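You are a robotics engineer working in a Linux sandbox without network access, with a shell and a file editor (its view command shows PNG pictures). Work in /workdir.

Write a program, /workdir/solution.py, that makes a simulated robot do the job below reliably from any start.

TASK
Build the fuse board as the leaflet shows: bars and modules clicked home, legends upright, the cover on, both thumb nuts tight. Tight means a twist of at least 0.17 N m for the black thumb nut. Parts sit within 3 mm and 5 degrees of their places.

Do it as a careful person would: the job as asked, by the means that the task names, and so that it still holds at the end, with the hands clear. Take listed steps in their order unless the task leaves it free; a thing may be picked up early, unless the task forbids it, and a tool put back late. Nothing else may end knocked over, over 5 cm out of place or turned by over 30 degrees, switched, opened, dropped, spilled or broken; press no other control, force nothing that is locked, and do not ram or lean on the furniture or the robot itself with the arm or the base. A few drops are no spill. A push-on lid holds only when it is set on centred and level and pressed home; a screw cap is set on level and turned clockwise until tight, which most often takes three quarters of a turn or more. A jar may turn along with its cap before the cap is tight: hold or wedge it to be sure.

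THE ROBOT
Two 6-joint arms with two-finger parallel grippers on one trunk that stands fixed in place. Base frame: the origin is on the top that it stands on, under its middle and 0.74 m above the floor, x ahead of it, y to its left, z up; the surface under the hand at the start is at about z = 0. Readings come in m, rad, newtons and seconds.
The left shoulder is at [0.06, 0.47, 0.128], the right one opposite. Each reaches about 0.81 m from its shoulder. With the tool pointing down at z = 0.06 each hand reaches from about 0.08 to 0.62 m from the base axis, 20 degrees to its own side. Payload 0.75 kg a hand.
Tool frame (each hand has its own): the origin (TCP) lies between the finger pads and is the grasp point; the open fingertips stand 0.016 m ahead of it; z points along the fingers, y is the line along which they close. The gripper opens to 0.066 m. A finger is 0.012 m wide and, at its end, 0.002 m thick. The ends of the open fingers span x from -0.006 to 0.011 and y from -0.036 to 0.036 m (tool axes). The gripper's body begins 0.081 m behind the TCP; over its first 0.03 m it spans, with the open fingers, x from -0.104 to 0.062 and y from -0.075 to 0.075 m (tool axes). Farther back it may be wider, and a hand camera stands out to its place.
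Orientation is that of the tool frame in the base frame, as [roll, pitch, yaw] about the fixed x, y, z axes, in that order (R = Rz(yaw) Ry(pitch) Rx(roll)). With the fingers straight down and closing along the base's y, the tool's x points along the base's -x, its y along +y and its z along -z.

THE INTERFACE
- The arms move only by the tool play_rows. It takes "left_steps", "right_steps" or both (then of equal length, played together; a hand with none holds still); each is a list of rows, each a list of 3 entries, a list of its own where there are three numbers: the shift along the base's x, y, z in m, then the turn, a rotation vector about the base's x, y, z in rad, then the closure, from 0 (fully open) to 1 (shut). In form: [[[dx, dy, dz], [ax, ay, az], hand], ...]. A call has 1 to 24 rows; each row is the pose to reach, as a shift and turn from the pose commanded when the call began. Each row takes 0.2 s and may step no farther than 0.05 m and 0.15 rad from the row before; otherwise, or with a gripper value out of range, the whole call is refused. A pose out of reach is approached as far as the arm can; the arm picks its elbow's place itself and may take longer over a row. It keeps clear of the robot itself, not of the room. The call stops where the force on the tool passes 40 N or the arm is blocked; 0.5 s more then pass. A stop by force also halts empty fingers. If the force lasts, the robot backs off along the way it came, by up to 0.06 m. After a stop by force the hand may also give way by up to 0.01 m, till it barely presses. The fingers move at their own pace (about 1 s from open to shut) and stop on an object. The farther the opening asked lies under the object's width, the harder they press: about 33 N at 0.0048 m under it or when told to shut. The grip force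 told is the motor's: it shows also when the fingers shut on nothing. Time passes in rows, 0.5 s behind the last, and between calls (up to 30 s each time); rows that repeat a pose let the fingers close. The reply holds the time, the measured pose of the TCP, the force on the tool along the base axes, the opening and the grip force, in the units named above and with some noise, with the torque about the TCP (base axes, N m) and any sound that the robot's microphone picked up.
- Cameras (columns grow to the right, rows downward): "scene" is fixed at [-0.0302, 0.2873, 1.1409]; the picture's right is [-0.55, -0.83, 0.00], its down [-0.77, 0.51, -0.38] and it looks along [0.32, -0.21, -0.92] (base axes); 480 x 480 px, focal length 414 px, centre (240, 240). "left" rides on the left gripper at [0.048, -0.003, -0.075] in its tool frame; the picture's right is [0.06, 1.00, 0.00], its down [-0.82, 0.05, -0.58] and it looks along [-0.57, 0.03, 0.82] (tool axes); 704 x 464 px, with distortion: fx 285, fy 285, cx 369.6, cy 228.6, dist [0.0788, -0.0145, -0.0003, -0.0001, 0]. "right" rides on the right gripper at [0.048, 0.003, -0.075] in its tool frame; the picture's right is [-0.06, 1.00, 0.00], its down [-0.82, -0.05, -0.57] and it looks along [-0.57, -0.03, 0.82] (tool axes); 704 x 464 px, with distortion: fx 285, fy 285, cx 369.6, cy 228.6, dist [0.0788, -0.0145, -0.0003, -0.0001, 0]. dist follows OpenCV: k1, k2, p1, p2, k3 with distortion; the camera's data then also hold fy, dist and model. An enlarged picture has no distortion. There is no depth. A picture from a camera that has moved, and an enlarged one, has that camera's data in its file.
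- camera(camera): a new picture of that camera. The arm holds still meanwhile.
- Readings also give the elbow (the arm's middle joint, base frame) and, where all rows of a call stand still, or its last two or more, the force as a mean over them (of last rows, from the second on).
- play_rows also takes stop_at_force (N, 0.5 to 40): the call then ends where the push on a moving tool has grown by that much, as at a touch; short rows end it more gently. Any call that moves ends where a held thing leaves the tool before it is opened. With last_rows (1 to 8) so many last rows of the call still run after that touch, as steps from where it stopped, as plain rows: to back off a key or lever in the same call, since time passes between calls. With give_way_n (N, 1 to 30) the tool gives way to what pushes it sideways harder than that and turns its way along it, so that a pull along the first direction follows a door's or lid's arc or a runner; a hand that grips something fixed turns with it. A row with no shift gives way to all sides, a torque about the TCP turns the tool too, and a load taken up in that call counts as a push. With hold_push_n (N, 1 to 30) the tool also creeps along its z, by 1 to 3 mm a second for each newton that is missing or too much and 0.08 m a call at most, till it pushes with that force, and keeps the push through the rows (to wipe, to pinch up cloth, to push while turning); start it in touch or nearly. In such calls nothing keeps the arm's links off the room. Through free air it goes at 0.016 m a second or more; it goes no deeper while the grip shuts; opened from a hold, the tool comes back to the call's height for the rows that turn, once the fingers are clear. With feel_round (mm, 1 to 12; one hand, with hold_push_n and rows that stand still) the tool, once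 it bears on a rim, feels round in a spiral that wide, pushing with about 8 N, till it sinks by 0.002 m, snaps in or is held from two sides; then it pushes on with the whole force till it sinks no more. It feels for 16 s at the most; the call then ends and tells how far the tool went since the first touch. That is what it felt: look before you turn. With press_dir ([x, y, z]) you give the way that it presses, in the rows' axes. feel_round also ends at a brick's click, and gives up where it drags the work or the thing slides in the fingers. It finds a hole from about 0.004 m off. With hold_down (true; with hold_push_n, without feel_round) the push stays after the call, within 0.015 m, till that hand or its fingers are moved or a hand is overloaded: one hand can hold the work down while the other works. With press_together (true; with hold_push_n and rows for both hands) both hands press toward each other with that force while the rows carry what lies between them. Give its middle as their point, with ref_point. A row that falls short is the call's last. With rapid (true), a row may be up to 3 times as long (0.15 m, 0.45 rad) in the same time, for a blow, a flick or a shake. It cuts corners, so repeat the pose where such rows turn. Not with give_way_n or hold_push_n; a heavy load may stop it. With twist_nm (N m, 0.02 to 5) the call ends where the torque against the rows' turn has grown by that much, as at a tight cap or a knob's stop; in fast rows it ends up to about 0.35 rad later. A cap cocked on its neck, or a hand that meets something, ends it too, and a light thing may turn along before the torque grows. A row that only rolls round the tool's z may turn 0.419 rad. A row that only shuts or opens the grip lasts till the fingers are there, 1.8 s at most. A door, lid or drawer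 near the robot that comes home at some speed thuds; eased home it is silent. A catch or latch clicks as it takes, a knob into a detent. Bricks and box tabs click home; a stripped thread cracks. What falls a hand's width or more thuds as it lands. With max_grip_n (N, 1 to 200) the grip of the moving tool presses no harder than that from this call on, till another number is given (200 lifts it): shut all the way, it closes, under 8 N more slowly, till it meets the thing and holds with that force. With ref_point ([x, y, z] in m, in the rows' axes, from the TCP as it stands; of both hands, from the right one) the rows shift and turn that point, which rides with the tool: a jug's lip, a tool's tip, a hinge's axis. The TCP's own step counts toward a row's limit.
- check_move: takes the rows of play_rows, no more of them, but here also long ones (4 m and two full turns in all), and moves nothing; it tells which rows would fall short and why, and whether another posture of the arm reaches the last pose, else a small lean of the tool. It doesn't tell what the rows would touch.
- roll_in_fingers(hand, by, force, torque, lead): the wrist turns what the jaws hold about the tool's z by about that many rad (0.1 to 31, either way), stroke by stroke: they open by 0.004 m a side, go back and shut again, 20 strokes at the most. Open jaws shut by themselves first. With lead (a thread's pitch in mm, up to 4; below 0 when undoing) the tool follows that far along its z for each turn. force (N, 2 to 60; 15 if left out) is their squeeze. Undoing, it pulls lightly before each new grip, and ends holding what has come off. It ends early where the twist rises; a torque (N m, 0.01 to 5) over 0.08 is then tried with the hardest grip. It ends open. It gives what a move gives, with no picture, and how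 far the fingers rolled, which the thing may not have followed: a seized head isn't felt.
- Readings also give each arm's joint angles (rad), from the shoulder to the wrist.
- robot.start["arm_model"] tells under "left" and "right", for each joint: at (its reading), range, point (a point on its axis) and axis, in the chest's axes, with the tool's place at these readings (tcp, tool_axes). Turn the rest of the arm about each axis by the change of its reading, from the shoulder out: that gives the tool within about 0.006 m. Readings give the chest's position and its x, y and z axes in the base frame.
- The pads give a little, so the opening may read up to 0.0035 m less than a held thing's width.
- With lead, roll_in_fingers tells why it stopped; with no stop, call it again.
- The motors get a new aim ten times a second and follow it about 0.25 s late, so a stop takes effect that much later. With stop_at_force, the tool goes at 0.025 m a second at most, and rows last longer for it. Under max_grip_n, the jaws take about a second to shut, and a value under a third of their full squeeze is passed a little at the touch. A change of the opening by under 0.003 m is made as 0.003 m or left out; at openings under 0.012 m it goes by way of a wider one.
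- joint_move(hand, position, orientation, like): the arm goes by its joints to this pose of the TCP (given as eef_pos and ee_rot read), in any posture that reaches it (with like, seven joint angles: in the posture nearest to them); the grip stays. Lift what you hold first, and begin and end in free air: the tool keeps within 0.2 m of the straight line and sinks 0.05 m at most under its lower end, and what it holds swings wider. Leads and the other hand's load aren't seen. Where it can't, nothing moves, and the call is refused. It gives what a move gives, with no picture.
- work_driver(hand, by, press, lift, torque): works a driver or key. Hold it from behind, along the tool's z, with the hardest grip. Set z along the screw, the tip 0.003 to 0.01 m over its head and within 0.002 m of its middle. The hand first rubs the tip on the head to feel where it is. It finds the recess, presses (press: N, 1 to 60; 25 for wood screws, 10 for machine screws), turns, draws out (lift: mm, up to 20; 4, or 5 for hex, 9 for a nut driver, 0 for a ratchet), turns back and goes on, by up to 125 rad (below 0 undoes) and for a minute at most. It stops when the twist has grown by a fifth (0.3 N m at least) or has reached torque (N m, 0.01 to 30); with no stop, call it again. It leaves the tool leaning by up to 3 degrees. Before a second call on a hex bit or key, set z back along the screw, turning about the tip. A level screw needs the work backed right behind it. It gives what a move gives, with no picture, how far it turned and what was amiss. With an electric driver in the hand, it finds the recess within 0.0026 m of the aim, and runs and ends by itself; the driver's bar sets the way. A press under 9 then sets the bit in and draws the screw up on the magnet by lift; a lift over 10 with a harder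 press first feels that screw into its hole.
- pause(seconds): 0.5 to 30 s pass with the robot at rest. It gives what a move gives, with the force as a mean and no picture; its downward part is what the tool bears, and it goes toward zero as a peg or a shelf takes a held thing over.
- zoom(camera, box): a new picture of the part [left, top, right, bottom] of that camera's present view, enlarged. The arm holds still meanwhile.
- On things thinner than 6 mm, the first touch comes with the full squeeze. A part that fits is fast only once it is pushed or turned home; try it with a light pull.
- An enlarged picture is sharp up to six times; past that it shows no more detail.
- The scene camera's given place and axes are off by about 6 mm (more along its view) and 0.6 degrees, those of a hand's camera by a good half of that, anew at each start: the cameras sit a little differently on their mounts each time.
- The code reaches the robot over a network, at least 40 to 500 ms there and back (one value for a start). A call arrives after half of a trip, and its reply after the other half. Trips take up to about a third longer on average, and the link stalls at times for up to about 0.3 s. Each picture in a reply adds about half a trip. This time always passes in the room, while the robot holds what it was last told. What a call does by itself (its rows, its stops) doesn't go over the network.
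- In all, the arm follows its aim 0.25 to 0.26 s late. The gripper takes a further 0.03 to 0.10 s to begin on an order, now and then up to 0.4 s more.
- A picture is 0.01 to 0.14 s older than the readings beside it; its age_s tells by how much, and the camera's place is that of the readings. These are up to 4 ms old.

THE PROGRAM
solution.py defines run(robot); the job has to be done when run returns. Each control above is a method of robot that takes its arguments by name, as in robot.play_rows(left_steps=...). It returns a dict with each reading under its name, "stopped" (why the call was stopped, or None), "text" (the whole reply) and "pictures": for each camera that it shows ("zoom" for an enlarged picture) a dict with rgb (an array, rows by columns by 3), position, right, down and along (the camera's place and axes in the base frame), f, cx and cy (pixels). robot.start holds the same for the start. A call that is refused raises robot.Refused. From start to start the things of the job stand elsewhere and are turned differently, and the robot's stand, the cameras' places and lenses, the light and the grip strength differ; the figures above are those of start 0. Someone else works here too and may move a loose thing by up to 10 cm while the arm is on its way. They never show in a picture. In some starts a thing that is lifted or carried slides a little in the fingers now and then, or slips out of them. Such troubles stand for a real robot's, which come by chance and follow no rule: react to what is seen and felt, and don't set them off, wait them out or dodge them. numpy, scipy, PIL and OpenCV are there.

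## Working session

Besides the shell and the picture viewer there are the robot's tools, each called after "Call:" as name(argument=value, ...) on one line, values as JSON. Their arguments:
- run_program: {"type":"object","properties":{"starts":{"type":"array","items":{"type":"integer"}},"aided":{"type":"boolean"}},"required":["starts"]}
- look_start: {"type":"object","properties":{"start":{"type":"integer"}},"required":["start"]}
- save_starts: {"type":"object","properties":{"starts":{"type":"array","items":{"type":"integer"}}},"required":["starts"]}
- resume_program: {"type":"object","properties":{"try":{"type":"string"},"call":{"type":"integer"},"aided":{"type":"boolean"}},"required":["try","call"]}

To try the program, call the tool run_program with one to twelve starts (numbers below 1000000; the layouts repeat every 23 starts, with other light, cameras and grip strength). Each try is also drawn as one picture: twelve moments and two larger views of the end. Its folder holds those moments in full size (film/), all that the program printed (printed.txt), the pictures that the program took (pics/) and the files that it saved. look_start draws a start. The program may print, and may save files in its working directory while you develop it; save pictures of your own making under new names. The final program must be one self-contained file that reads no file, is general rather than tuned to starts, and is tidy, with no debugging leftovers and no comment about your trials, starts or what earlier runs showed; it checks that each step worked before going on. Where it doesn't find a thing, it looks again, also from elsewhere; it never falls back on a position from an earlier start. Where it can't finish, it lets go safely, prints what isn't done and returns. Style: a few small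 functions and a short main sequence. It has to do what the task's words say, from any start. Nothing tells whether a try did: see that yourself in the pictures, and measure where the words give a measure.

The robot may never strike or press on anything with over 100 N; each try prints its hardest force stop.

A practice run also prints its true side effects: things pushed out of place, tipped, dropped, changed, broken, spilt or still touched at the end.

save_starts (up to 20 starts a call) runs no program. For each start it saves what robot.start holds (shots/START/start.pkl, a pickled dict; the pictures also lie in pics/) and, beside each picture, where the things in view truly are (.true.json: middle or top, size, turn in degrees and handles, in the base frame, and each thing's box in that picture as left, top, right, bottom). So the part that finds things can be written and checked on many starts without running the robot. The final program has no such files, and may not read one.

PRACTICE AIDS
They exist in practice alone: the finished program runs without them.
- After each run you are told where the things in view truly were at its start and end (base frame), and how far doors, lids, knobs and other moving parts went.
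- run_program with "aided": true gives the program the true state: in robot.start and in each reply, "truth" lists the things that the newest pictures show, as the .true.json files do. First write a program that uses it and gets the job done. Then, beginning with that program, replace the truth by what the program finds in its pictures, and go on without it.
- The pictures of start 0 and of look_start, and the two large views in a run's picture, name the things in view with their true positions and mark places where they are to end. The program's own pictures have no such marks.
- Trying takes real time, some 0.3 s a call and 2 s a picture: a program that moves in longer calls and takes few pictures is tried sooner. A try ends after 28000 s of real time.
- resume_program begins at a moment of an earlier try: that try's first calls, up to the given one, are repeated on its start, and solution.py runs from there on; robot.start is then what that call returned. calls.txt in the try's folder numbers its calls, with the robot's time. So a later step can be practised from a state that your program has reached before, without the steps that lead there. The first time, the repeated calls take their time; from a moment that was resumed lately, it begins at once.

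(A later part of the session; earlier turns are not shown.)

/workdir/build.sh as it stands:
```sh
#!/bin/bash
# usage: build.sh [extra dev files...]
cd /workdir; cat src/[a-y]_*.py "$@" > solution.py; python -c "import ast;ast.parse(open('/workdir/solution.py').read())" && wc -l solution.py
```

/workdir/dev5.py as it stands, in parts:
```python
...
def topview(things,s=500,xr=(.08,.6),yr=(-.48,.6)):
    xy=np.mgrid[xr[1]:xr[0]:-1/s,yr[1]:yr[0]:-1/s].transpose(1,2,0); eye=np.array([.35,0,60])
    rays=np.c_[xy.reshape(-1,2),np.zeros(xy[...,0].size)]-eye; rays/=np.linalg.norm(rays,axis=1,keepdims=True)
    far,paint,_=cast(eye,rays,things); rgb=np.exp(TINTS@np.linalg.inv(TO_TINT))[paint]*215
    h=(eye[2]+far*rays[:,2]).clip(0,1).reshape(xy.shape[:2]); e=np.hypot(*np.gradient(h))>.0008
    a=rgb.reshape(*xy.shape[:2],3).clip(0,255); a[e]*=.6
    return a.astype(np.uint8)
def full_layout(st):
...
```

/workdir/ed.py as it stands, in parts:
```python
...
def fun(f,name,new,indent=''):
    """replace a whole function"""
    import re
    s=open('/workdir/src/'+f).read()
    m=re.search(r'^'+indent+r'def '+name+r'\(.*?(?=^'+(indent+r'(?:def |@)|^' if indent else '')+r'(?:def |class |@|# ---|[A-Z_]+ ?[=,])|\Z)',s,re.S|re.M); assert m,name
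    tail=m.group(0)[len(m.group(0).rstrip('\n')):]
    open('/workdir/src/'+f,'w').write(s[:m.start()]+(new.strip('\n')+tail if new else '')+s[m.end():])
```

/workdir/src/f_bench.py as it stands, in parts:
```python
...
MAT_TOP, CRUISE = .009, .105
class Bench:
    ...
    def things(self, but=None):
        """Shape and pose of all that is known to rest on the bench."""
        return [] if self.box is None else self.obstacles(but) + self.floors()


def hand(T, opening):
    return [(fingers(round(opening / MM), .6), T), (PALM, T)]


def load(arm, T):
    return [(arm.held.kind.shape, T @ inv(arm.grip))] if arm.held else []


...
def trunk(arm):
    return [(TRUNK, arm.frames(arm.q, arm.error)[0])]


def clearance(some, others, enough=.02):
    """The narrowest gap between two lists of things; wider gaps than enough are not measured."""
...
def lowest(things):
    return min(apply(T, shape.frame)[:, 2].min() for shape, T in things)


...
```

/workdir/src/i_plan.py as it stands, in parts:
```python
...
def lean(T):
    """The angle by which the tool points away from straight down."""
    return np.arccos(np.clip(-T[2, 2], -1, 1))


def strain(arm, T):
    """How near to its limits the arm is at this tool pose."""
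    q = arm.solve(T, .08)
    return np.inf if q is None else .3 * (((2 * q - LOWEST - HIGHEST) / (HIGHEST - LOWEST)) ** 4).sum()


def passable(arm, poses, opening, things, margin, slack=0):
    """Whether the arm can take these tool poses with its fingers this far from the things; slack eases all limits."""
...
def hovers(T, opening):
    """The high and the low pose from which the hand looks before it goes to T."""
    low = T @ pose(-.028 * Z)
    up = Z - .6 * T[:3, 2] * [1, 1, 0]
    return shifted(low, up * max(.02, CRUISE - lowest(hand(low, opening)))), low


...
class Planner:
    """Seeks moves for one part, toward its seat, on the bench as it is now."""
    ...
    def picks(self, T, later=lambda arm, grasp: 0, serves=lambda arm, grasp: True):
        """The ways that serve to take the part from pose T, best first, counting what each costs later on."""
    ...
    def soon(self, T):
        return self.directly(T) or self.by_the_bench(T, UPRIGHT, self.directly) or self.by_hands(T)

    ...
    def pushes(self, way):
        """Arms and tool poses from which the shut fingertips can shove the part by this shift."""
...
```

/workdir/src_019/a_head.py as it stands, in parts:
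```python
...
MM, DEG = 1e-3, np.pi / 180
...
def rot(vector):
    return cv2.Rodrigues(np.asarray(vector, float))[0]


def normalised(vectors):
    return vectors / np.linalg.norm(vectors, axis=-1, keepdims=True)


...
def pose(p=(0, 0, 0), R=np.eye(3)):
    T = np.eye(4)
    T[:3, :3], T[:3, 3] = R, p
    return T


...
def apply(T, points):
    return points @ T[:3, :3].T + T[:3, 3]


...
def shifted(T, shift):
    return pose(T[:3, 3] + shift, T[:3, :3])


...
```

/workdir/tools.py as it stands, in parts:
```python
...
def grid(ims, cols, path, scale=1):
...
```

```bash
cd /workdir; export OMP_NUM_THREADS=1; cat > t62.py <<'E'
from dev5 import *
out=[]
for st in (5,9):
    b=full_layout(st); out.append(topview(b.things()+trunk(b.arms[0]),600,(0,.62),(-.6,.6)))
    for p in b.parts:
        if p.kind.name in ('grey blank','grommet'): print(st,p.kind.name,apply(p.T,p.kind.shape.middle),p.T[2,:3],p.T[:3,2])
grid(out,2,'v/a.png',1.2)
E
python t62.py; python - <<'E'
import json,glob
for st in (5,9):
  for f in glob.glob(f'/workdir/shots/{st}/pics/*scene*.true.json'):
    d=json.load(open(f)); print(type(d), str(d)[:300])
E
```

```text
5 grey blank [ 0.21 -0.42  0.02] [ 0.98  0.02 -0.19] [-0.09 -0.98 -0.19]
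5 grommet [0.53 0.31 0.01] [ 0.  1. -0.] [-0.91 -0.42 -0.  ]
5 grommet [0.5  0.45 0.02] [0. 0. 1.] [-0. -0.  1.]
5 grommet [0.31 0.2  0.02] [0.02 0.1  0.99] [0.02 0.1  0.99]
5 grommet [0.47 0.25 0.02] [0.   0.08 1.  ] [-0.08  0.    1.  ]
9 grey blank [ 0.24 -0.26  0.04] [0. 0. 1.] [-0.  0.  1.]
9 grommet [0.51 0.53 0.01] [-0.15  0.96  0.23] [-0.2   0.95  0.23]
9 grommet [0.29 0.25 0.04] [-0.14  0.36  0.92] [-0.17  0.34  0.92]
9 grommet [0.57 0.59 0.01] [-0.  1. -0.] [-0.77 -0.63 -0.  ]
9 grommet [0.53 0.55 0.01] [0. 1. 0.] [-0.64  0.77  0.  ]
<class 'dict'> {'time_s': 0.0, 'things': [{'name': 'slide-in grommet', 'centre': [0.538, 0.311, 0.006], 'size': [0.034, 0.012, 0.025], 'yaw': 115.0, 'tilt': 90, 'foot_top_z': [0.0, 0.012], 'box': [100, 266, 113, 279]}, {'name': 'slide-in grommet', 'centre': [0.507, 0.455, 0.021], 'size': [0.034, 0.012, 0.025], 'ya
<class 'dict'> {'time_s': 0.0, 'things': [{'name': 'slide-in grommet', 'centre': [0.499, 0.374, 0.021], 'size': [0.034, 0.012, 0.025], 'yaw': -151.0, 'tilt': 0, 'foot_top_z': [0.009, 0.034], 'box': [89, 331, 110, 346]}, {'name': 'slide-in grommet', 'centre': [0.433, 0.285, 0.021], 'size': [0.034, 0.012, 0.025], 'y
```

View /workdir/v/a.png

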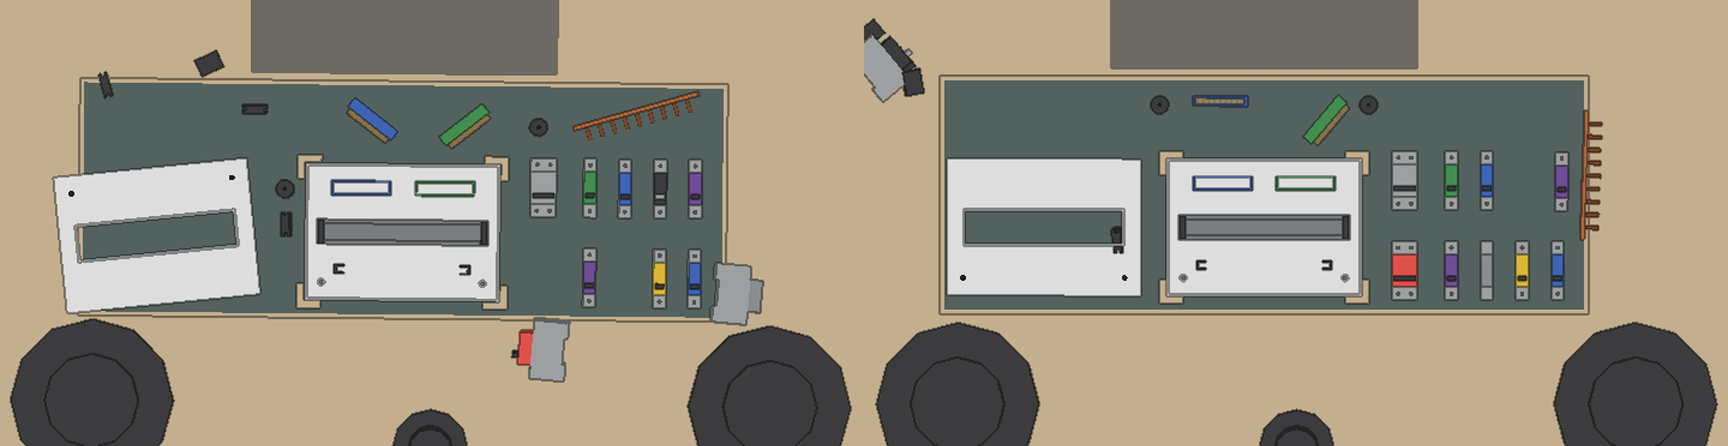

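```bash
cd /workdir; export OMP_NUM_THREADS=1; cat > t63.py <<'E'
from dev5 import *
b=full_layout(5); kind=KN['grey blank']; p=[p for p in b.parts if p.kind is kind][0]; b.parts=[p]
for shift in ([0,0,0],[.01,.0173,0]):
    p.T=shifted(p.T,np.array(shift)); P=Planner(b,p,b.box@kind.seats[0]); print('picks',len(list(P.picks(p.T))))
    for heading in range(0,360,20):
        row=[]
        for length in (.02,.04):
            way = rot(Z * heading * DEG) @ X * length
            halfway, after = ([(P.shape, shifted(p.T, way * share + .003 * Z))] for share in (.5, 1))
            push=next(P.pushes(way),None)
            row+=['%5.1f'%(clearance(halfway + after, P.things, 0)*1e3), 'push' if push else '-', 'pick' if any(P.picks(shifted(p.T,way))) else '-', 'move' if P.soon(shifted(p.T,way)) else '-']
        print(heading,*row)
E
python t63.py
```

```text
picks 0
0   0.0 - pick -   0.0 - pick move
20   0.0 - pick -   0.0 - pick -
40   0.0 - pick -  -1.6 - pick -
60   0.0 push - -  -3.1 push pick -
80  -0.4 push - -  -3.9 push pick -
100  -0.3 push - -  -3.9 push - -
120   0.0 push - -  -3.0 push - -
140   0.0 push - -  -1.5 push - -
160   0.0 push - -   0.0 push - -
180   0.0 push - -   0.0 push - -
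200   0.0 - - -   0.0 - - -
220   0.0 - - -   0.0 - - -
240   0.0 - - -   0.0 - - -
260   0.0 - - -   0.0 - - -
280   0.0 - - -   0.0 - - -
300   0.0 - - -   0.0 - pick -
320   0.0 - pick -   0.0 - pick move
340   0.0 - pick -   0.0 - pick move
picks 0
0   0.0 - pick -  -0.0 - pick move
20  -1.3 - pick -  -2.3 - pick move
40  -2.0 push pick -  -4.6 push pick -
60  -3.1 push pick -  -4.3 push pick -
80  -3.5 push pick -  -4.3 push pick -
100  -3.5 push pick -  -4.3 push pick -
120  -3.1 push - -  -4.3 push - -
140  -2.0 push - -  -4.5 push - -
160  -1.2 push - -  -2.1 - - -
180   0.0 - - -   0.0 - - -
200   0.0 - - -   0.0 - - -
220   0.0 - - -   0.0 - - -
240   0.0 - - -   0.0 - - -
260   0.0 - - -   0.0 - - -
280   0.0 - - -   0.0 - pick -
300   0.0 - pick -   0.0 - pick -
320   0.0 - pick -   0.0 - pick move
340   0.0 - pick -   0.0 - pick move
```

```bash
cd /workdir; export OMP_NUM_THREADS=1; cat > e3.py <<'E'
from ed import *
fun('i_plan.py','pushes','''
    def pushes(self, way):
        """Arms and tool poses from which the shut fingertips can shove the part by this shift."""
        part, middle = [(self.shape, self.part.T)], apply(self.part.T, self.shape.middle)
        heights = {lowest(part) + .004, np.clip(MAT_TOP + .004, lowest(part) + .004, middle[2] + .002)}
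        tilts = [0 * Z] + [rot(Z * a * DEG) @ X * size for a in range(0, 360, 45) for size in (.3, .6)]
        poses = [pose([*middle[:2], z], rot(tilt) @ rot(Z * yaw * DEG) @ rot(Y * np.pi)) @ pose([-.004, 0, -.015])
                 for z in sorted(heights) for yaw in range(0, 360, 30) for tilt in tilts]
        for cost, arm, T in sorted(((lean(T) + strain(arm, T), arm, T) for arm in self.bench.arms for T in poses), key=first):
            behind = (shifted(T, -normalised(way) * back) for back in np.arange(.008, self.shape.radius + .03, .003) if cost < np.inf)
            T = next((T for T in behind if clearance(hand(T, 0), part, .002) >= .002), None)
            if T is not None and passable(arm, [T, shifted(T, way / 2), shifted(T, way), *hovers(T, 0)], 0, self.things, MM):
                yield arm, T
''','    ')
fun('i_plan.py','next_shove','''
    def next_shove(self):
        """The arm, its pose and the shift by which a part that cannot be taken is shoved to where it can, or None."""
        T, robot, options = self.part.T, trunk(self.bench.arms[0]), []
        ride = .003 if abs(T[2, :3]).max() > .997 else MAT_TOP
        for heading, length in itertools.product(range(0, 360, 20), (.02, .04)):
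            way = rot(Z * heading * DEG) @ X * length
            halfway, after = ([(self.shape, shifted(T, way * share + ride * Z))] for share in (.5, 1))
            if clearance(halfway + after, self.things + robot, 0) >= 0:
                room = clearance(after, self.obstacles + robot, .04) - .2 * np.linalg.norm(T[:2, 3] + way[:2] - [.3, .03])
                options.append((.05 * self.bench.whim * self.bench.rng.random() - room - any(self.picks(shifted(T, way))), way))
        return next(((arm, T, way) for _, way in sorted(options, key=first) for arm, T in self.pushes(way)), None)
''','    ')
E
python e3.py; (python mock.py 5 3 8 10 11 12 > v/m1.txt 2>&1 &  python mock.py 13 15 19 21 22 > v/m2.txt 2>&1; wait); cut -c1-150 v/m1.txt v/m2.txt | uniq; ./build.sh x_dev.py x_main1.py
```

```text
    shove grey blank right [30.64 25.71  0.  ] 17.188733853924703
5 sim 811 s, 451 calls, cpu 41
    shove green earth bar right [ 6.95 39.39  0.  ] 17.188733853924703
3 sim 782 s, 439 calls, cpu 84
    shove white trip switch right [-10.    17.32   0.  ] 0.0
8 sim 743 s, 428 calls, cpu 52
    shove white trip switch right [37.59 13.68  0.  ] 17.188733853924703
10 sim 750 s, 433 calls, cpu 41
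    shove red main switch right [-37.59  13.68   0.  ] 17.188733853924703
11 sim 775 s, 428 calls, cpu 40
    shove busbar right [ 20.   -34.64   0.  ] 0.0
12 sim 810 s, 447 calls, cpu 41
    shove green earth bar left [  3.47 -19.7    0.  ] 17.188733853924703
13 sim 629 s, 368 calls, cpu 55
    shove grey blank right [ 6.95 39.39  0.  ] 34.37746770784938
15 sim 724 s, 419 calls, cpu 34
    shove grey blank right [20.   34.64  0.  ] 17.188733853924703
19 sim 826 s, 452 calls, cpu 51
    shove green earth bar right [-30.64  25.71   0.  ] 17.188733853924703
21 sim 671 s, 383 calls, cpu 40
    shove grey blank right [ 6.95 39.39  0.  ] 34.37746770784938
22 sim 742 s, 423 calls, cpu 36
1948 solution.py
```

Call:
run_program(starts=[30,31,32,33,34,35,36,37,38,39,40,41])

```text
start 30: the program ran to its end; ended at 1781 s after 713 calls; force stops 1, the hardest at 40 N; side effects: none; picture: runs/021_start30/film.png
truly, at the start (base frame, m): slide-in grommet middle [0.486, 0.303, 0.021], turned 163.0 degrees; slide-in grommet middle [0.509, 0.392, 0.021], turned 3.0 degrees; slide-in grommet middle [0.432, 0.343, 0.021], turned -161.0 degrees; slide-in grommet middle [0.482, 0.197, 0.021], turned -120.0 degrees; orange busbar middle [0.46, -0.356, 0.021], turned 99.0 degrees; fuse board cover middle [0.305, 0.345, 0.033], turned -90.0 degrees; blue neutral bar middle [0.432, 0.127, 0.016], turned 78.0 degrees; green earth bar middle [0.459, -0.043, 0.016], turned -34.0 degrees; red main switch middle [0.155, 0.069, 0.022], turned 180.0 degrees; white trip switch middle [0.38, -0.147, 0.027], turned -111.0 degrees; black breaker middle [0.37, -0.318, 0.047], turned -90.0 degrees; purple breaker middle [0.245, -0.22, 0.047], turned -90.0 degrees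; purple breaker middle [0.37, -0.367, 0.047], turned -90.0 degrees; yellow breaker middle [0.245, -0.318, 0.047], turned -90.0 degrees; blue breaker middle [0.37, -0.269, 0.047], turned -90.0 degrees; blue breaker middle [0.245, -0.367, 0.047], turned -90.0 degrees
truly, at the end (base frame, m): slide-in grommet middle [0.398, 0.072, 0.026], turned 90.0 degrees; slide-in grommet middle [0.399, -0.048, 0.026], turned 90.0 degrees; orange busbar middle [0.262, 0.042, 0.025], turned -90.0 degrees; fuse board cover middle [0.306, 0.041, 0.063], turned -89.0 degrees; blue neutral bar middle [0.366, 0.1, 0.025], turned 90.0 degrees; green earth bar middle [0.366, -0.016, 0.025], turned -90.0 degrees; red main switch middle [0.305, 0.131, 0.058], turned -90.0 degrees; white trip switch middle [0.305, 0.096, 0.058], turned -90.0 degrees; black breaker middle [0.305, 0.069, 0.058], turned -90.0 degrees; purple breaker middle [0.305, 0.051, 0.058], turned -90.0 degrees; purple breaker middle [0.305, 0.033, 0.058], turned -90.0 degrees; yellow breaker middle [0.306, 0.015, 0.058], turned -90.0 degrees; blue breaker middle [0.306, -0.003, 0.058], turned -90.0 degrees; blue breaker middle [0.306, -0.021, 0.058], turned -90.0 degrees; green breaker middle [0.306, -0.039, 0.058], turned -90.0 degrees; grey blank module middle [0.306, -0.057, 0.054], turned -90.0 degrees
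++++++++++++++++++++ 3873

start 31: the program ran to its end; ended at 2769 s after 1246 calls; force stops 1, the hardest at 45 N; side effects: none; picture: runs/021_start31/film.png
truly, at the start (base frame, m): slide-in grommet middle [0.509, 0.463, 0.006], turned 157.0 degrees; slide-in grommet middle [0.447, 0.243, 0.021], turned 105.0 degrees; slide-in grommet middle [0.503, 0.238, 0.021], turned -83.0 degrees; slide-in grommet middle [0.475, 0.197, 0.021], turned -90.0 degrees; orange busbar middle [0.468, -0.382, 0.021], turned 99.0 degrees; fuse board cover middle [0.309, 0.365, 0.033], turned -94.0 degrees; blue neutral bar middle [0.442, 0.072, 0.016], turned 105.0 degrees; green earth bar middle [0.469, -0.079, 0.016], turned 116.0 degrees; red main switch middle [0.164, -0.193, 0.024], turned -180.0 degrees; white trip switch middle [0.424, -0.221, 0.027], turned -101.0 degrees; black breaker middle [0.37, -0.368, 0.047], turned -90.0 degrees; purple breaker middle [0.245, -0.27, 0.047], turned -90.0 degrees; purple breaker middle [0.37, -0.417, 0.047], turned -90.0 degrees; yellow breaker middle [0.245, -0.368, 0.047], turned -90.0 degrees; blue breaker middle [0.37, -0.319, 0.047], turned -90.0 degrees; blue breaker middle [0.245, -0.417, 0.047], turned -90.0 degrees
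truly, at the end (base frame, m): slide-in grommet middle [0.399, -0.039, 0.026], turned -90.0 degrees; slide-in grommet middle [0.139, 0.072, 0.012], turned -29.0 degrees; orange busbar middle [0.263, -0.009, 0.025], turned -90.0 degrees; fuse board cover middle [0.306, -0.009, 0.063], turned -89.0 degrees; blue neutral bar middle [0.366, 0.05, 0.025], turned 90.0 degrees; green earth bar middle [0.367, -0.066, 0.025], turned 90.0 degrees; red main switch middle [0.305, 0.081, 0.058], turned -90.0 degrees; white trip switch middle [0.305, 0.046, 0.058], turned -90.0 degrees; black breaker middle [0.306, 0.018, 0.058], turned -90.0 degrees; purple breaker middle [0.306, 0.001, 0.058], turned -90.0 degrees; purple breaker middle [0.305, -0.018, 0.058], turned -90.0 degrees; yellow breaker middle [0.306, -0.036, 0.058], turned -90.0 degrees; blue breaker middle [0.306, -0.054, 0.058], turned -90.0 degrees; blue breaker middle [0.306, -0.072, 0.058], turned -90.0 degrees; green breaker middle [0.306, -0.09, 0.058], turned -90.0 degrees; grey blank module middle [0.307, -0.108, 0.054], turned -90.0 degrees
--+-++++++++++++++++ 6055

start 32: the program ran to its end; ended at 3176 s after 1529 calls; force stops 55, the hardest at 50 N; side effects: none; picture: runs/021_start32/film.png
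truly, at the start (base frame, m): slide-in grommet middle [0.499, 0.374, 0.021], turned -151.0 degrees; slide-in grommet middle [0.433, 0.285, 0.021], turned 77.0 degrees; slide-in grommet middle [0.452, 0.362, 0.021], turned -121.0 degrees; slide-in grommet middle [0.427, 0.19, 0.021], turned -126.0 degrees; orange busbar middle [0.377, -0.409, 0.021], turned 178.0 degrees; fuse board cover middle [0.305, 0.345, 0.033], turned -90.0 degrees; blue neutral bar middle [0.48, 0.101, 0.021], turned -90.0 degrees; green earth bar middle [0.452, -0.048, 0.016], turned -40.0 degrees; red main switch middle [0.245, -0.155, 0.047], turned -90.0 degrees; white trip switch middle [0.37, -0.155, 0.047], turned -90.0 degrees; black breaker middle [0.37, -0.318, 0.047], turned -90.0 degrees; purple breaker middle [0.245, -0.22, 0.047], turned -90.0 degrees; purple breaker middle [0.37, -0.367, 0.047], turned -90.0 degrees; yellow breaker middle [0.245, -0.318, 0.047], turned -90.0 degrees; blue breaker middle [0.37, -0.269, 0.047], turned -90.0 degrees; blue breaker middle [0.245, -0.367, 0.047], turned -90.0 degrees
truly, at the end (base frame, m): slide-in grommet middle [0.399, 0.01, 0.026], turned 90.0 degrees; slide-in grommet middle [0.399, 0.07, 0.026], turned 90.0 degrees; orange busbar middle [0.263, 0.04, 0.025], turned -90.0 degrees; fuse board cover middle [0.303, 0.344, 0.033], turned -90.0 degrees; blue neutral bar middle [0.452, 0.097, 0.021], turned 89.0 degrees; green earth bar middle [0.367, -0.018, 0.025], turned -90.0 degrees; red main switch middle [0.306, 0.13, 0.058], turned -90.0 degrees; white trip switch middle [0.306, 0.094, 0.058], turned -90.0 degrees; black breaker middle [0.306, 0.067, 0.058], turned -90.0 degrees; purple breaker middle [0.306, 0.049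, 0.058], turned -90.0 degrees; purple breaker middle [0.305, 0.031, 0.058], turned -90.0 degrees; yellow breaker middle [0.306, 0.013, 0.058], turned -90.0 degrees; blue breaker middle [0.306, -0.005, 0.058], turned -90.0 degrees; blue breaker middle [0.306, -0.023, 0.058], turned -90.0 degrees; green breaker middle [0.306, -0.041, 0.058], turned -90.0 degrees; grey blank module middle [0.306, -0.059, 0.054], turned -90.0 degrees
+++--++++++++++++-++ 6894

start 33: the program ran to its end; ended at 3720 s after 1971 calls; force stops 14, the hardest at 48 N; side effects: none; picture: runs/021_start33/film.png
truly, at the start (base frame, m): slide-in grommet middle [0.486, 0.409, 0.021], turned -2.0 degrees; slide-in grommet middle [0.529, 0.3, 0.006], turned -84.0 degrees; slide-in grommet middle [0.423, 0.355, 0.021], turned -81.0 degrees; slide-in grommet middle [0.436, 0.236, 0.021], turned -25.0 degrees; orange busbar middle [0.501, -0.301, 0.021], turned 44.0 degrees; fuse board cover middle [0.305, 0.345, 0.033], turned -90.0 degrees; blue neutral bar middle [0.48, 0.101, 0.021], turned -90.0 degrees; green earth bar middle [0.48, -0.021, 0.021], turned -90.0 degrees; red main switch middle [0.221, -0.151, 0.027], turned -176.0 degrees; white trip switch middle [0.394, -0.173, 0.027], turned -91.0 degrees; black breaker middle [0.37, -0.318, 0.047], turned -90.0 degrees; purple breaker middle [0.245, -0.22, 0.047], turned -90.0 degrees; purple breaker middle [0.37, -0.367, 0.047], turned -90.0 degrees; yellow breaker middle [0.245, -0.318, 0.047], turned -90.0 degrees; blue breaker middle [0.37, -0.269, 0.047], turned -90.0 degrees; blue breaker middle [0.245, -0.367, 0.047], turned -90.0 degrees
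truly, at the end (base frame, m): slide-in grommet middle [0.399, 0.134, 0.026], turned -90.0 degrees; slide-in grommet middle [0.399, 0.074, 0.026], turned 91.0 degrees; slide-in grommet middle [0.399, -0.047, 0.026], turned -90.0 degrees; fuse board cover middle [0.306, 0.043, 0.063], turned -90.0 degrees; blue neutral bar middle [0.366, 0.102, 0.025], turned 90.0 degrees; green earth bar middle [0.366, -0.014, 0.025], turned -90.0 degrees; red main switch middle [0.305, 0.134, 0.058], turned -90.0 degrees; white trip switch middle [0.305, 0.098, 0.058], turned -90.0 degrees; black breaker middle [0.305, 0.071, 0.058], turned -90.0 degrees; purple breaker middle [0.305, 0.035, 0.058], turned -90.0 degrees; purple breaker middle [0.371, -0.364, 0.047], turned -90.0 degrees; yellow breaker middle [0.306, 0.017, 0.058], turned -90.0 degrees; blue breaker middle [0.306, -0.001, 0.058], turned -90.0 degrees; blue breaker middle [0.305, -0.019, 0.058], turned -90.0 degrees; green breaker middle [0.306, -0.037, 0.058], turned -90.0 degrees; grey blank module middle [0.306, -0.055, 0.054], turned -90.0 degrees
++++++++++-+++++++++ 9827

start 34: the program did not end by itself; ended at 91 s after 47 calls; force stops 0; side effects: none; picture: runs/021_start34/film.png
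truly, at the start (base frame, m): slide-in grommet middle [0.513, 0.414, 0.021], turned -108.0 degrees; slide-in grommet middle [0.533, 0.313, 0.006], turned -102.0 degrees; slide-in grommet middle [0.441, 0.512, 0.006], turned -175.0 degrees; slide-in grommet middle [0.412, 0.243, 0.021], turned 82.0 degrees; orange busbar middle [0.494, -0.349, 0.021], turned 119.0 degrees; fuse board cover middle [0.297, 0.425, 0.033], turned 100.0 degrees; blue neutral bar middle [0.457, 0.067, 0.016], turned 9.0 degrees; green earth bar middle [0.474, -0.049, 0.016], turned 96.0 degrees; red main switch middle [0.187, -0.167, 0.027], turned 162.0 degrees; white trip switch middle [0.37, -0.155, 0.047], turned -90.0 degrees; black breaker middle [0.37, -0.318, 0.047], turned -90.0 degrees; purple breaker middle [0.245, -0.22, 0.047], turned -90.0 degrees; purple breaker middle [0.37, -0.367, 0.047], turned -90.0 degrees; yellow breaker middle [0.245, -0.318, 0.047], turned -90.0 degrees; blue breaker middle [0.37, -0.269, 0.047], turned -90.0 degrees; blue breaker middle [0.245, -0.367, 0.047], turned -90.0 degrees
truly, at the end (base frame, m): slide-in grommet middle [0.513, 0.414, 0.021], turned -108.0 degrees; slide-in grommet middle [0.533, 0.313, 0.006], turned -102.0 degrees; slide-in grommet middle [0.441, 0.512, 0.006], turned -175.0 degrees; slide-in grommet middle [0.412, 0.243, 0.021], turned 82.0 degrees; orange busbar middle [0.494, -0.349, 0.021], turned 119.0 degrees; fuse board cover middle [0.297, 0.425, 0.033], turned 100.0 degrees; blue neutral bar middle [0.457, 0.067, 0.016], turned 9.0 degrees; green earth bar middle [0.474, -0.049, 0.016], turned 96.0 degrees; red main switch middle [0.187, -0.167, 0.027], turned 162.0 degrees; white trip switch middle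 [0.37, -0.155, 0.047], turned -90.0 degrees; black breaker middle [0.37, -0.318, 0.047], turned -90.0 degrees; purple breaker middle [0.245, -0.22, 0.047], turned -90.0 degrees; purple breaker middle [0.37, -0.367, 0.047], turned -90.0 degrees; yellow breaker middle [0.245, -0.318, 0.047], turned -90.0 degrees; blue breaker middle [0.37, -0.269, 0.047], turned -90.0 degrees; blue breaker middle [0.245, -0.367, 0.047], turned -90.0 degrees

start 35: the program ran to its end; ended at 3119 s after 1297 calls; force stops 2, the hardest at 43 N; side effects: none; picture: runs/021_start35/film.png
truly, at the start (base frame, m): slide-in grommet middle [0.484, 0.505, 0.006], turned -170.0 degrees; slide-in grommet middle [0.475, 0.424, 0.021], turned 123.0 degrees; slide-in grommet middle [0.523, 0.289, 0.019], turned -148.0 degrees; slide-in grommet middle [0.489, 0.233, 0.021], turned -66.0 degrees; orange busbar middle [0.442, -0.231, 0.021], turned -89.0 degrees; fuse board cover middle [0.305, 0.345, 0.033], turned -90.0 degrees; blue neutral bar middle [0.44, -0.011, 0.016], turned -72.0 degrees; green earth bar middle [0.471, 0.057, 0.016], turned -7.0 degrees; red main switch middle [0.153, -0.155, 0.023], turned 180.0 degrees; white trip switch middle [0.293, -0.147, 0.027], turned 54.0 degrees; black breaker middle [0.37, -0.318, 0.047], turned -90.0 degrees; purple breaker middle [0.245, -0.22, 0.047], turned -90.0 degrees; purple breaker middle [0.37, -0.367, 0.047], turned -90.0 degrees; yellow breaker middle [0.245, -0.318, 0.047], turned -90.0 degrees; blue breaker middle [0.37, -0.269, 0.047], turned -90.0 degrees; blue breaker middle [0.245, -0.367, 0.047], turned -90.0 degrees
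truly, at the end (base frame, m): slide-in grommet middle [0.4, 0.069, 0.026], turned 90.0 degrees; slide-in grommet middle [0.401, 0.129, 0.026], turned 90.0 degrees; slide-in grommet middle [0.399, -0.051, 0.026], turned -90.0 degrees; slide-in grommet middle [0.4, 0.009, 0.026], turned -91.0 degrees; orange busbar middle [0.264, 0.041, 0.025], turned -90.0 degrees; fuse board cover middle [0.396, -0.281, 0.033], turned 179.0 degrees; blue neutral bar middle [0.368, 0.098, 0.025], turned 90.0 degrees; green earth bar middle [0.367, -0.018, 0.025], turned -90.0 degrees; red main switch middle [0.307, 0.133, 0.06], turned -91.0 degrees; white trip switch middle [0.307, 0.095, 0.059], turned -91.0 degrees; black breaker middle [0.377, 0.137, 0.05], turned 0.0 degrees; purple breaker middle [0.306, 0.049, 0.058], turned -90.0 degrees; purple breaker middle [0.306, 0.031, 0.058], turned -90.0 degrees; yellow breaker middle [0.306, 0.013, 0.058], turned -90.0 degrees; blue breaker middle [0.306, -0.005, 0.058], turned -90.0 degrees; blue breaker middle [0.306, -0.023, 0.058], turned -90.0 degrees
+++++++++++++++++-++ 7702

start 36: the program ran to its end; ended at 1629 s after 750 calls; force stops 0; side effects: none; picture: runs/021_start36/film.png
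truly, at the start (base frame, m): slide-in grommet middle [0.435, 0.395, 0.021], turned 147.0 degrees; slide-in grommet middle [0.432, 0.442, 0.021], turned -9.0 degrees; slide-in grommet middle [0.522, 0.34, 0.019], turned 149.0 degrees; slide-in grommet middle [0.448, 0.231, 0.021], turned 23.0 degrees; orange busbar middle [0.402, -0.412, 0.021], turned 174.0 degrees; fuse board cover middle [0.305, 0.345, 0.033], turned -90.0 degrees; blue neutral bar middle [0.485, 0.046, 0.016], turned 73.0 degrees; green earth bar middle [0.432, 0.013, 0.016], turned -95.0 degrees; red main switch middle [0.245, -0.155, 0.047], turned -90.0 degrees; white trip switch middle [0.37, -0.155, 0.047], turned -90.0 degrees; black breaker middle [0.37, -0.318, 0.047], turned -90.0 degrees; purple breaker middle [0.245, -0.22, 0.047], turned -90.0 degrees; purple breaker middle [0.37, -0.367, 0.047], turned -90.0 degrees; yellow breaker middle [0.245, -0.318, 0.047], turned -90.0 degrees; blue breaker middle [0.37, -0.269, 0.047], turned -90.0 degrees; blue breaker middle [0.245, -0.367, 0.047], turned -90.0 degrees
truly, at the end (base frame, m): slide-in grommet middle [0.398, 0.072, 0.026], turned 90.0 degrees; slide-in grommet middle [0.398, 0.132, 0.026], turned -90.0 degrees; orange busbar middle [0.262, 0.042, 0.025], turned -90.0 degrees; fuse board cover middle [0.304, 0.044, 0.063], turned -90.0 degrees; blue neutral bar middle [0.366, 0.1, 0.025], turned 90.0 degrees; green earth bar middle [0.366, -0.016, 0.025], turned -90.0 degrees; red main switch middle [0.305, 0.132, 0.058], turned -90.0 degrees; white trip switch middle [0.305, 0.096, 0.058], turned -90.0 degrees; black breaker middle [0.305, 0.069, 0.058], turned -90.0 degrees; purple breaker middle [0.305, 0.051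, 0.058], turned -90.0 degrees; purple breaker middle [0.305, 0.033, 0.058], turned -90.0 degrees; yellow breaker middle [0.305, 0.015, 0.058], turned -90.0 degrees; blue breaker middle [0.305, -0.003, 0.058], turned -90.0 degrees; blue breaker middle [0.305, -0.021, 0.058], turned -90.0 degrees; green breaker middle [0.305, -0.039, 0.058], turned -90.0 degrees; grey blank module middle [0.305, -0.057, 0.054], turned -90.0 degrees
++++++++++++++++++++ 3825

start 37: the program ran to its end; ended at 2154 s after 795 calls; force stops 0; side effects: none; picture: runs/021_start37/film.png
truly, at the start (base frame, m): slide-in grommet middle [0.51, 0.446, 0.021], turned -164.0 degrees; slide-in grommet middle [0.447, 0.298, 0.021], turned 100.0 degrees; slide-in grommet middle [0.427, 0.413, 0.021], turned -99.0 degrees; slide-in grommet middle [0.475, 0.247, 0.021], turned -90.0 degrees; orange busbar middle [0.515, -0.289, 0.021], turned 119.0 degrees; fuse board cover middle [0.281, 0.411, 0.033], turned -84.0 degrees; blue neutral bar middle [0.462, 0.159, 0.016], turned -91.0 degrees; green earth bar middle [0.436, 0.047, 0.016], turned 117.0 degrees; red main switch middle [0.156, -0.058, 0.024], turned 180.0 degrees; white trip switch middle [0.37, -0.155, 0.047], turned -90.0 degrees; black breaker middle [0.37, -0.318, 0.047], turned -90.0 degrees; purple breaker middle [0.245, -0.22, 0.047], turned -90.0 degrees; purple breaker middle [0.37, -0.367, 0.047], turned -90.0 degrees; yellow breaker middle [0.245, -0.318, 0.047], turned -90.0 degrees; blue breaker middle [0.37, -0.269, 0.047], turned -90.0 degrees; blue breaker middle [0.245, -0.367, 0.047], turned -90.0 degrees
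truly, at the end (base frame, m): slide-in grommet middle [0.398, 0.132, 0.026], turned 90.0 degrees; slide-in grommet middle [0.399, 0.012, 0.026], turned 90.0 degrees; slide-in grommet middle [0.398, 0.072, 0.026], turned -90.0 degrees; orange busbar middle [0.262, 0.041, 0.025], turned -90.0 degrees; fuse board cover middle [0.304, 0.04, 0.063], turned -90.0 degrees; blue neutral bar middle [0.365, 0.099, 0.025], turned 91.0 degrees; green earth bar middle [0.366, -0.017, 0.025], turned 90.0 degrees; red main switch middle [0.304, 0.132, 0.058], turned -90.0 degrees; white trip switch middle [0.304, 0.096, 0.058], turned -90.0 degrees; black breaker middle [0.305, 0.068, 0.058], turned -90.0 degrees; purple breaker middle [0.305, 0.05, 0.058], turned -90.0 degrees; purple breaker middle [0.305, 0.032, 0.058], turned -90.0 degrees; yellow breaker middle [0.304, 0.014, 0.058], turned -90.0 degrees; blue breaker middle [0.305, -0.004, 0.058], turned -90.0 degrees; blue breaker middle [0.305, -0.022, 0.058], turned -90.0 degrees; green breaker middle [0.306, -0.04, 0.058], turned -90.0 degrees
++++++++++++++++++++ 4519

start 38: the program ran to its end; ended at 1716 s after 794 calls; force stops 4, the hardest at 47 N; side effects: none; picture: runs/021_start38/film.png
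truly, at the start (base frame, m): slide-in grommet middle [0.445, 0.449, 0.021], turned 25.0 degrees; slide-in grommet middle [0.486, 0.288, 0.021], turned 160.0 degrees; slide-in grommet middle [0.437, 0.313, 0.021], turned 41.0 degrees; slide-in grommet middle [0.461, 0.233, 0.021], turned -68.0 degrees; orange busbar middle [0.499, -0.372, 0.021], turned -78.0 degrees; fuse board cover middle [0.305, 0.345, 0.033], turned -90.0 degrees; blue neutral bar middle [0.447, 0.064, 0.016], turned 97.0 degrees; green earth bar middle [0.48, -0.021, 0.021], turned -90.0 degrees; red main switch middle [0.157, -0.03, 0.024], turned -180.0 degrees; white trip switch middle [0.405, -0.146, 0.027], turned -108.0 degrees; black breaker middle [0.37, -0.318, 0.047], turned -90.0 degrees; purple breaker middle [0.245, -0.22, 0.047], turned -90.0 degrees; purple breaker middle [0.37, -0.367, 0.047], turned -90.0 degrees; yellow breaker middle [0.245, -0.318, 0.047], turned -90.0 degrees; blue breaker middle [0.37, -0.269, 0.047], turned -90.0 degrees; blue breaker middle [0.245, -0.367, 0.047], turned -90.0 degrees
truly, at the end (base frame, m): slide-in grommet middle [0.399, 0.132, 0.026], turned -90.0 degrees; slide-in grommet middle [0.399, 0.012, 0.026], turned 90.0 degrees; fuse board cover middle [0.305, 0.041, 0.063], turned -90.0 degrees; blue neutral bar middle [0.367, 0.099, 0.025], turned 90.0 degrees; green earth bar middle [0.366, -0.017, 0.025], turned -90.0 degrees; red main switch middle [0.305, 0.131, 0.058], turned -90.0 degrees; white trip switch middle [0.306, 0.095, 0.058], turned -90.0 degrees; black breaker middle [0.306, 0.068, 0.058], turned -90.0 degrees; purple breaker middle [0.306, 0.05, 0.058], turned -90.0 degrees; purple breaker middle [0.306, 0.032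, 0.058], turned -90.0 degrees; yellow breaker middle [0.306, 0.014, 0.058], turned -90.0 degrees; blue breaker middle [0.305, -0.004, 0.058], turned -90.0 degrees; blue breaker middle [0.306, -0.022, 0.058], turned -90.0 degrees; green breaker middle [0.306, -0.04, 0.058], turned -90.0 degrees; grey blank module middle [0.306, -0.058, 0.054], turned -90.0 degrees; black thumb nut middle [0.236, 0.153, 0.081], turned -123.0 degrees
++++++++++++++++++++ 3772

start 39: the program ran to its end; ended at 1951 s after 895 calls; force stops 2, the hardest at 41 N; side effects: none; picture: runs/021_start39/film.png
truly, at the start (base frame, m): slide-in grommet middle [0.459, 0.432, 0.021], turned 35.0 degrees; slide-in grommet middle [0.466, 0.363, 0.021], turned -60.0 degrees; slide-in grommet middle [0.493, 0.315, 0.021], turned -44.0 degrees; slide-in grommet middle [0.453, 0.249, 0.021], turned 159.0 degrees; orange busbar middle [0.491, -0.352, 0.021], turned 94.0 degrees; fuse board cover middle [0.303, 0.461, 0.033], turned 104.0 degrees; blue neutral bar middle [0.449, 0.046, 0.016], turned 35.0 degrees; green earth bar middle [0.441, -0.03, 0.016], turned -50.0 degrees; red main switch middle [0.159, -0.143, 0.023], turned 179.0 degrees; white trip switch middle [0.37, -0.155, 0.047], turned -90.0 degrees; black breaker middle [0.37, -0.318, 0.047], turned -90.0 degrees; purple breaker middle [0.245, -0.22, 0.047], turned -90.0 degrees; purple breaker middle [0.37, -0.367, 0.047], turned -90.0 degrees; yellow breaker middle [0.245, -0.318, 0.047], turned -90.0 degrees; blue breaker middle [0.37, -0.269, 0.047], turned -90.0 degrees; blue breaker middle [0.245, -0.367, 0.047], turned -90.0 degrees
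truly, at the end (base frame, m): slide-in grommet middle [0.398, 0.131, 0.026], turned -90.0 degrees; slide-in grommet middle [0.397, 0.071, 0.026], turned -90.0 degrees; slide-in grommet middle [0.398, -0.049, 0.026], turned -91.0 degrees; slide-in grommet middle [0.397, 0.011, 0.026], turned 90.0 degrees; orange busbar middle [0.261, 0.041, 0.025], turned -90.0 degrees; fuse board cover middle [0.303, 0.462, 0.033], turned 104.0 degrees; blue neutral bar middle [0.365, 0.099, 0.025], turned -90.0 degrees; green earth bar middle [0.365, -0.017, 0.025], turned -90.0 degrees; red main switch middle [0.304, 0.131, 0.058], turned -90.0 degrees; white trip switch middle [0.304, 0.095, 0.058], turned -90.0 degrees; black breaker middle [0.304, 0.068, 0.058], turned -90.0 degrees; purple breaker middle [0.304, 0.05, 0.058], turned -90.0 degrees; purple breaker middle [0.305, 0.032, 0.058], turned -90.0 degrees; yellow breaker middle [0.304, 0.014, 0.058], turned -90.0 degrees; blue breaker middle [0.304, -0.004, 0.058], turned -90.0 degrees; blue breaker middle [0.304, -0.022, 0.058], turned -90.0 degrees
+++++++++++++++++-++ 4087

start 40: the program ran to its end; ended at 1596 s after 699 calls; force stops 1, the hardest at 42 N; side effects: none; picture: runs/021_start40/film.png
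truly, at the start (base frame, m): slide-in grommet middle [0.507, 0.226, 0.021], turned 155.0 degrees; slide-in grommet middle [0.513, 0.332, 0.021], turned -74.0 degrees; slide-in grommet middle [0.434, 0.269, 0.021], turned 36.0 degrees; slide-in grommet middle [0.438, 0.168, 0.021], turned 10.0 degrees; orange busbar middle [0.479, -0.3, 0.021], turned -90.0 degrees; fuse board cover middle [0.305, 0.295, 0.033], turned -90.0 degrees; blue neutral bar middle [0.436, 0.005, 0.016], turned 71.0 degrees; green earth bar middle [0.456, -0.092, 0.016], turned 178.0 degrees; red main switch middle [0.164, -0.186, 0.024], turned 180.0 degrees; white trip switch middle [0.37, -0.205, 0.047], turned -90.0 degrees; black breaker middle [0.37, -0.368, 0.047], turned -90.0 degrees; purple breaker middle [0.245, -0.27, 0.047], turned -90.0 degrees; purple breaker middle [0.37, -0.417, 0.047], turned -90.0 degrees; yellow breaker middle [0.245, -0.368, 0.047], turned -90.0 degrees; blue breaker middle [0.37, -0.319, 0.047], turned -90.0 degrees; blue breaker middle [0.245, -0.417, 0.047], turned -90.0 degrees
truly, at the end (base frame, m): slide-in grommet middle [0.399, -0.038, 0.026], turned 90.0 degrees; slide-in grommet middle [0.399, 0.022, 0.026], turned -90.0 degrees; slide-in grommet middle [0.399, -0.099, 0.026], turned -90.0 degrees; fuse board cover middle [0.305, -0.007, 0.063], turned -89.0 degrees; red main switch middle [0.304, 0.081, 0.058], turned -90.0 degrees; white trip switch middle [0.305, 0.046, 0.058], turned -90.0 degrees; black breaker middle [0.305, 0.018, 0.058], turned -90.0 degrees; purple breaker middle [0.305, 0.0, 0.058], turned -90.0 degrees; purple breaker middle [0.305, -0.018, 0.058], turned -90.0 degrees; yellow breaker middle [0.306, -0.036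, 0.058], turned -90.0 degrees; blue breaker middle [0.305, -0.054, 0.058], turned -90.0 degrees; blue breaker middle [0.306, -0.072, 0.058], turned -90.0 degrees; green breaker middle [0.306, -0.09, 0.058], turned -90.0 degrees; grey blank module middle [0.307, -0.108, 0.054], turned -90.0 degrees; black thumb nut middle [0.234, 0.102, 0.081], turned 86.0 degrees; black thumb nut middle [0.236, -0.122, 0.081], turned -90.0 degrees
++++++++++++++++++++ 3526

start 41: the program ran to its end; ended at 1690 s after 788 calls; force stops 1, the hardest at 40 N; side effects: none; picture: runs/021_start41/film.png
truly, at the start (base frame, m): slide-in grommet middle [0.427, 0.499, 0.019], turned 79.0 degrees; slide-in grommet middle [0.477, 0.36, 0.021], turned -6.0 degrees; slide-in grommet middle [0.434, 0.439, 0.021], turned -21.0 degrees; slide-in grommet middle [0.475, 0.247, 0.021], turned -90.0 degrees; orange busbar middle [0.519, -0.229, 0.021], turned -177.0 degrees; fuse board cover middle [0.305, 0.345, 0.033], turned -90.0 degrees; blue neutral bar middle [0.46, 0.137, 0.016], turned 159.0 degrees; green earth bar middle [0.464, 0.006, 0.016], turned -128.0 degrees; red main switch middle [0.202, -0.166, 0.027], turned -174.0 degrees; white trip switch middle [0.377, -0.15, 0.027], turned 136.0 degrees; black breaker middle [0.37, -0.318, 0.047], turned -90.0 degrees; purple breaker middle [0.245, -0.22, 0.047], turned -90.0 degrees; purple breaker middle [0.37, -0.367, 0.047], turned -90.0 degrees; yellow breaker middle [0.245, -0.318, 0.047], turned -90.0 degrees; blue breaker middle [0.37, -0.269, 0.047], turned -90.0 degrees; blue breaker middle [0.245, -0.367, 0.047], turned -90.0 degrees
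truly, at the end (base frame, m): slide-in grommet middle [0.399, 0.012, 0.026], turned -90.0 degrees; slide-in grommet middle [0.399, 0.072, 0.026], turned -90.0 degrees; orange busbar middle [0.263, 0.042, 0.025], turned -90.0 degrees; fuse board cover middle [0.307, 0.041, 0.063], turned -90.0 degrees; blue neutral bar middle [0.367, 0.1, 0.025], turned 90.0 degrees; green earth bar middle [0.367, -0.016, 0.025], turned -90.0 degrees; red main switch middle [0.306, 0.132, 0.058], turned -90.0 degrees; white trip switch middle [0.306, 0.096, 0.058], turned -90.0 degrees; black breaker middle [0.306, 0.069, 0.058], turned -90.0 degrees; purple breaker middle [0.306, 0.051, 0.058], turned -90.0 degrees; purple breaker middle [0.306, 0.033, 0.058], turned -90.0 degrees; yellow breaker middle [0.306, 0.015, 0.058], turned -90.0 degrees; blue breaker middle [0.306, -0.003, 0.058], turned -90.0 degrees; blue breaker middle [0.306, -0.021, 0.058], turned -90.0 degrees; green breaker middle [0.306, -0.039, 0.058], turned -90.0 degrees; grey blank module middle [0.306, -0.057, 0.054], turned -90.0 degrees
++++++++++++++++++++ 3870
```

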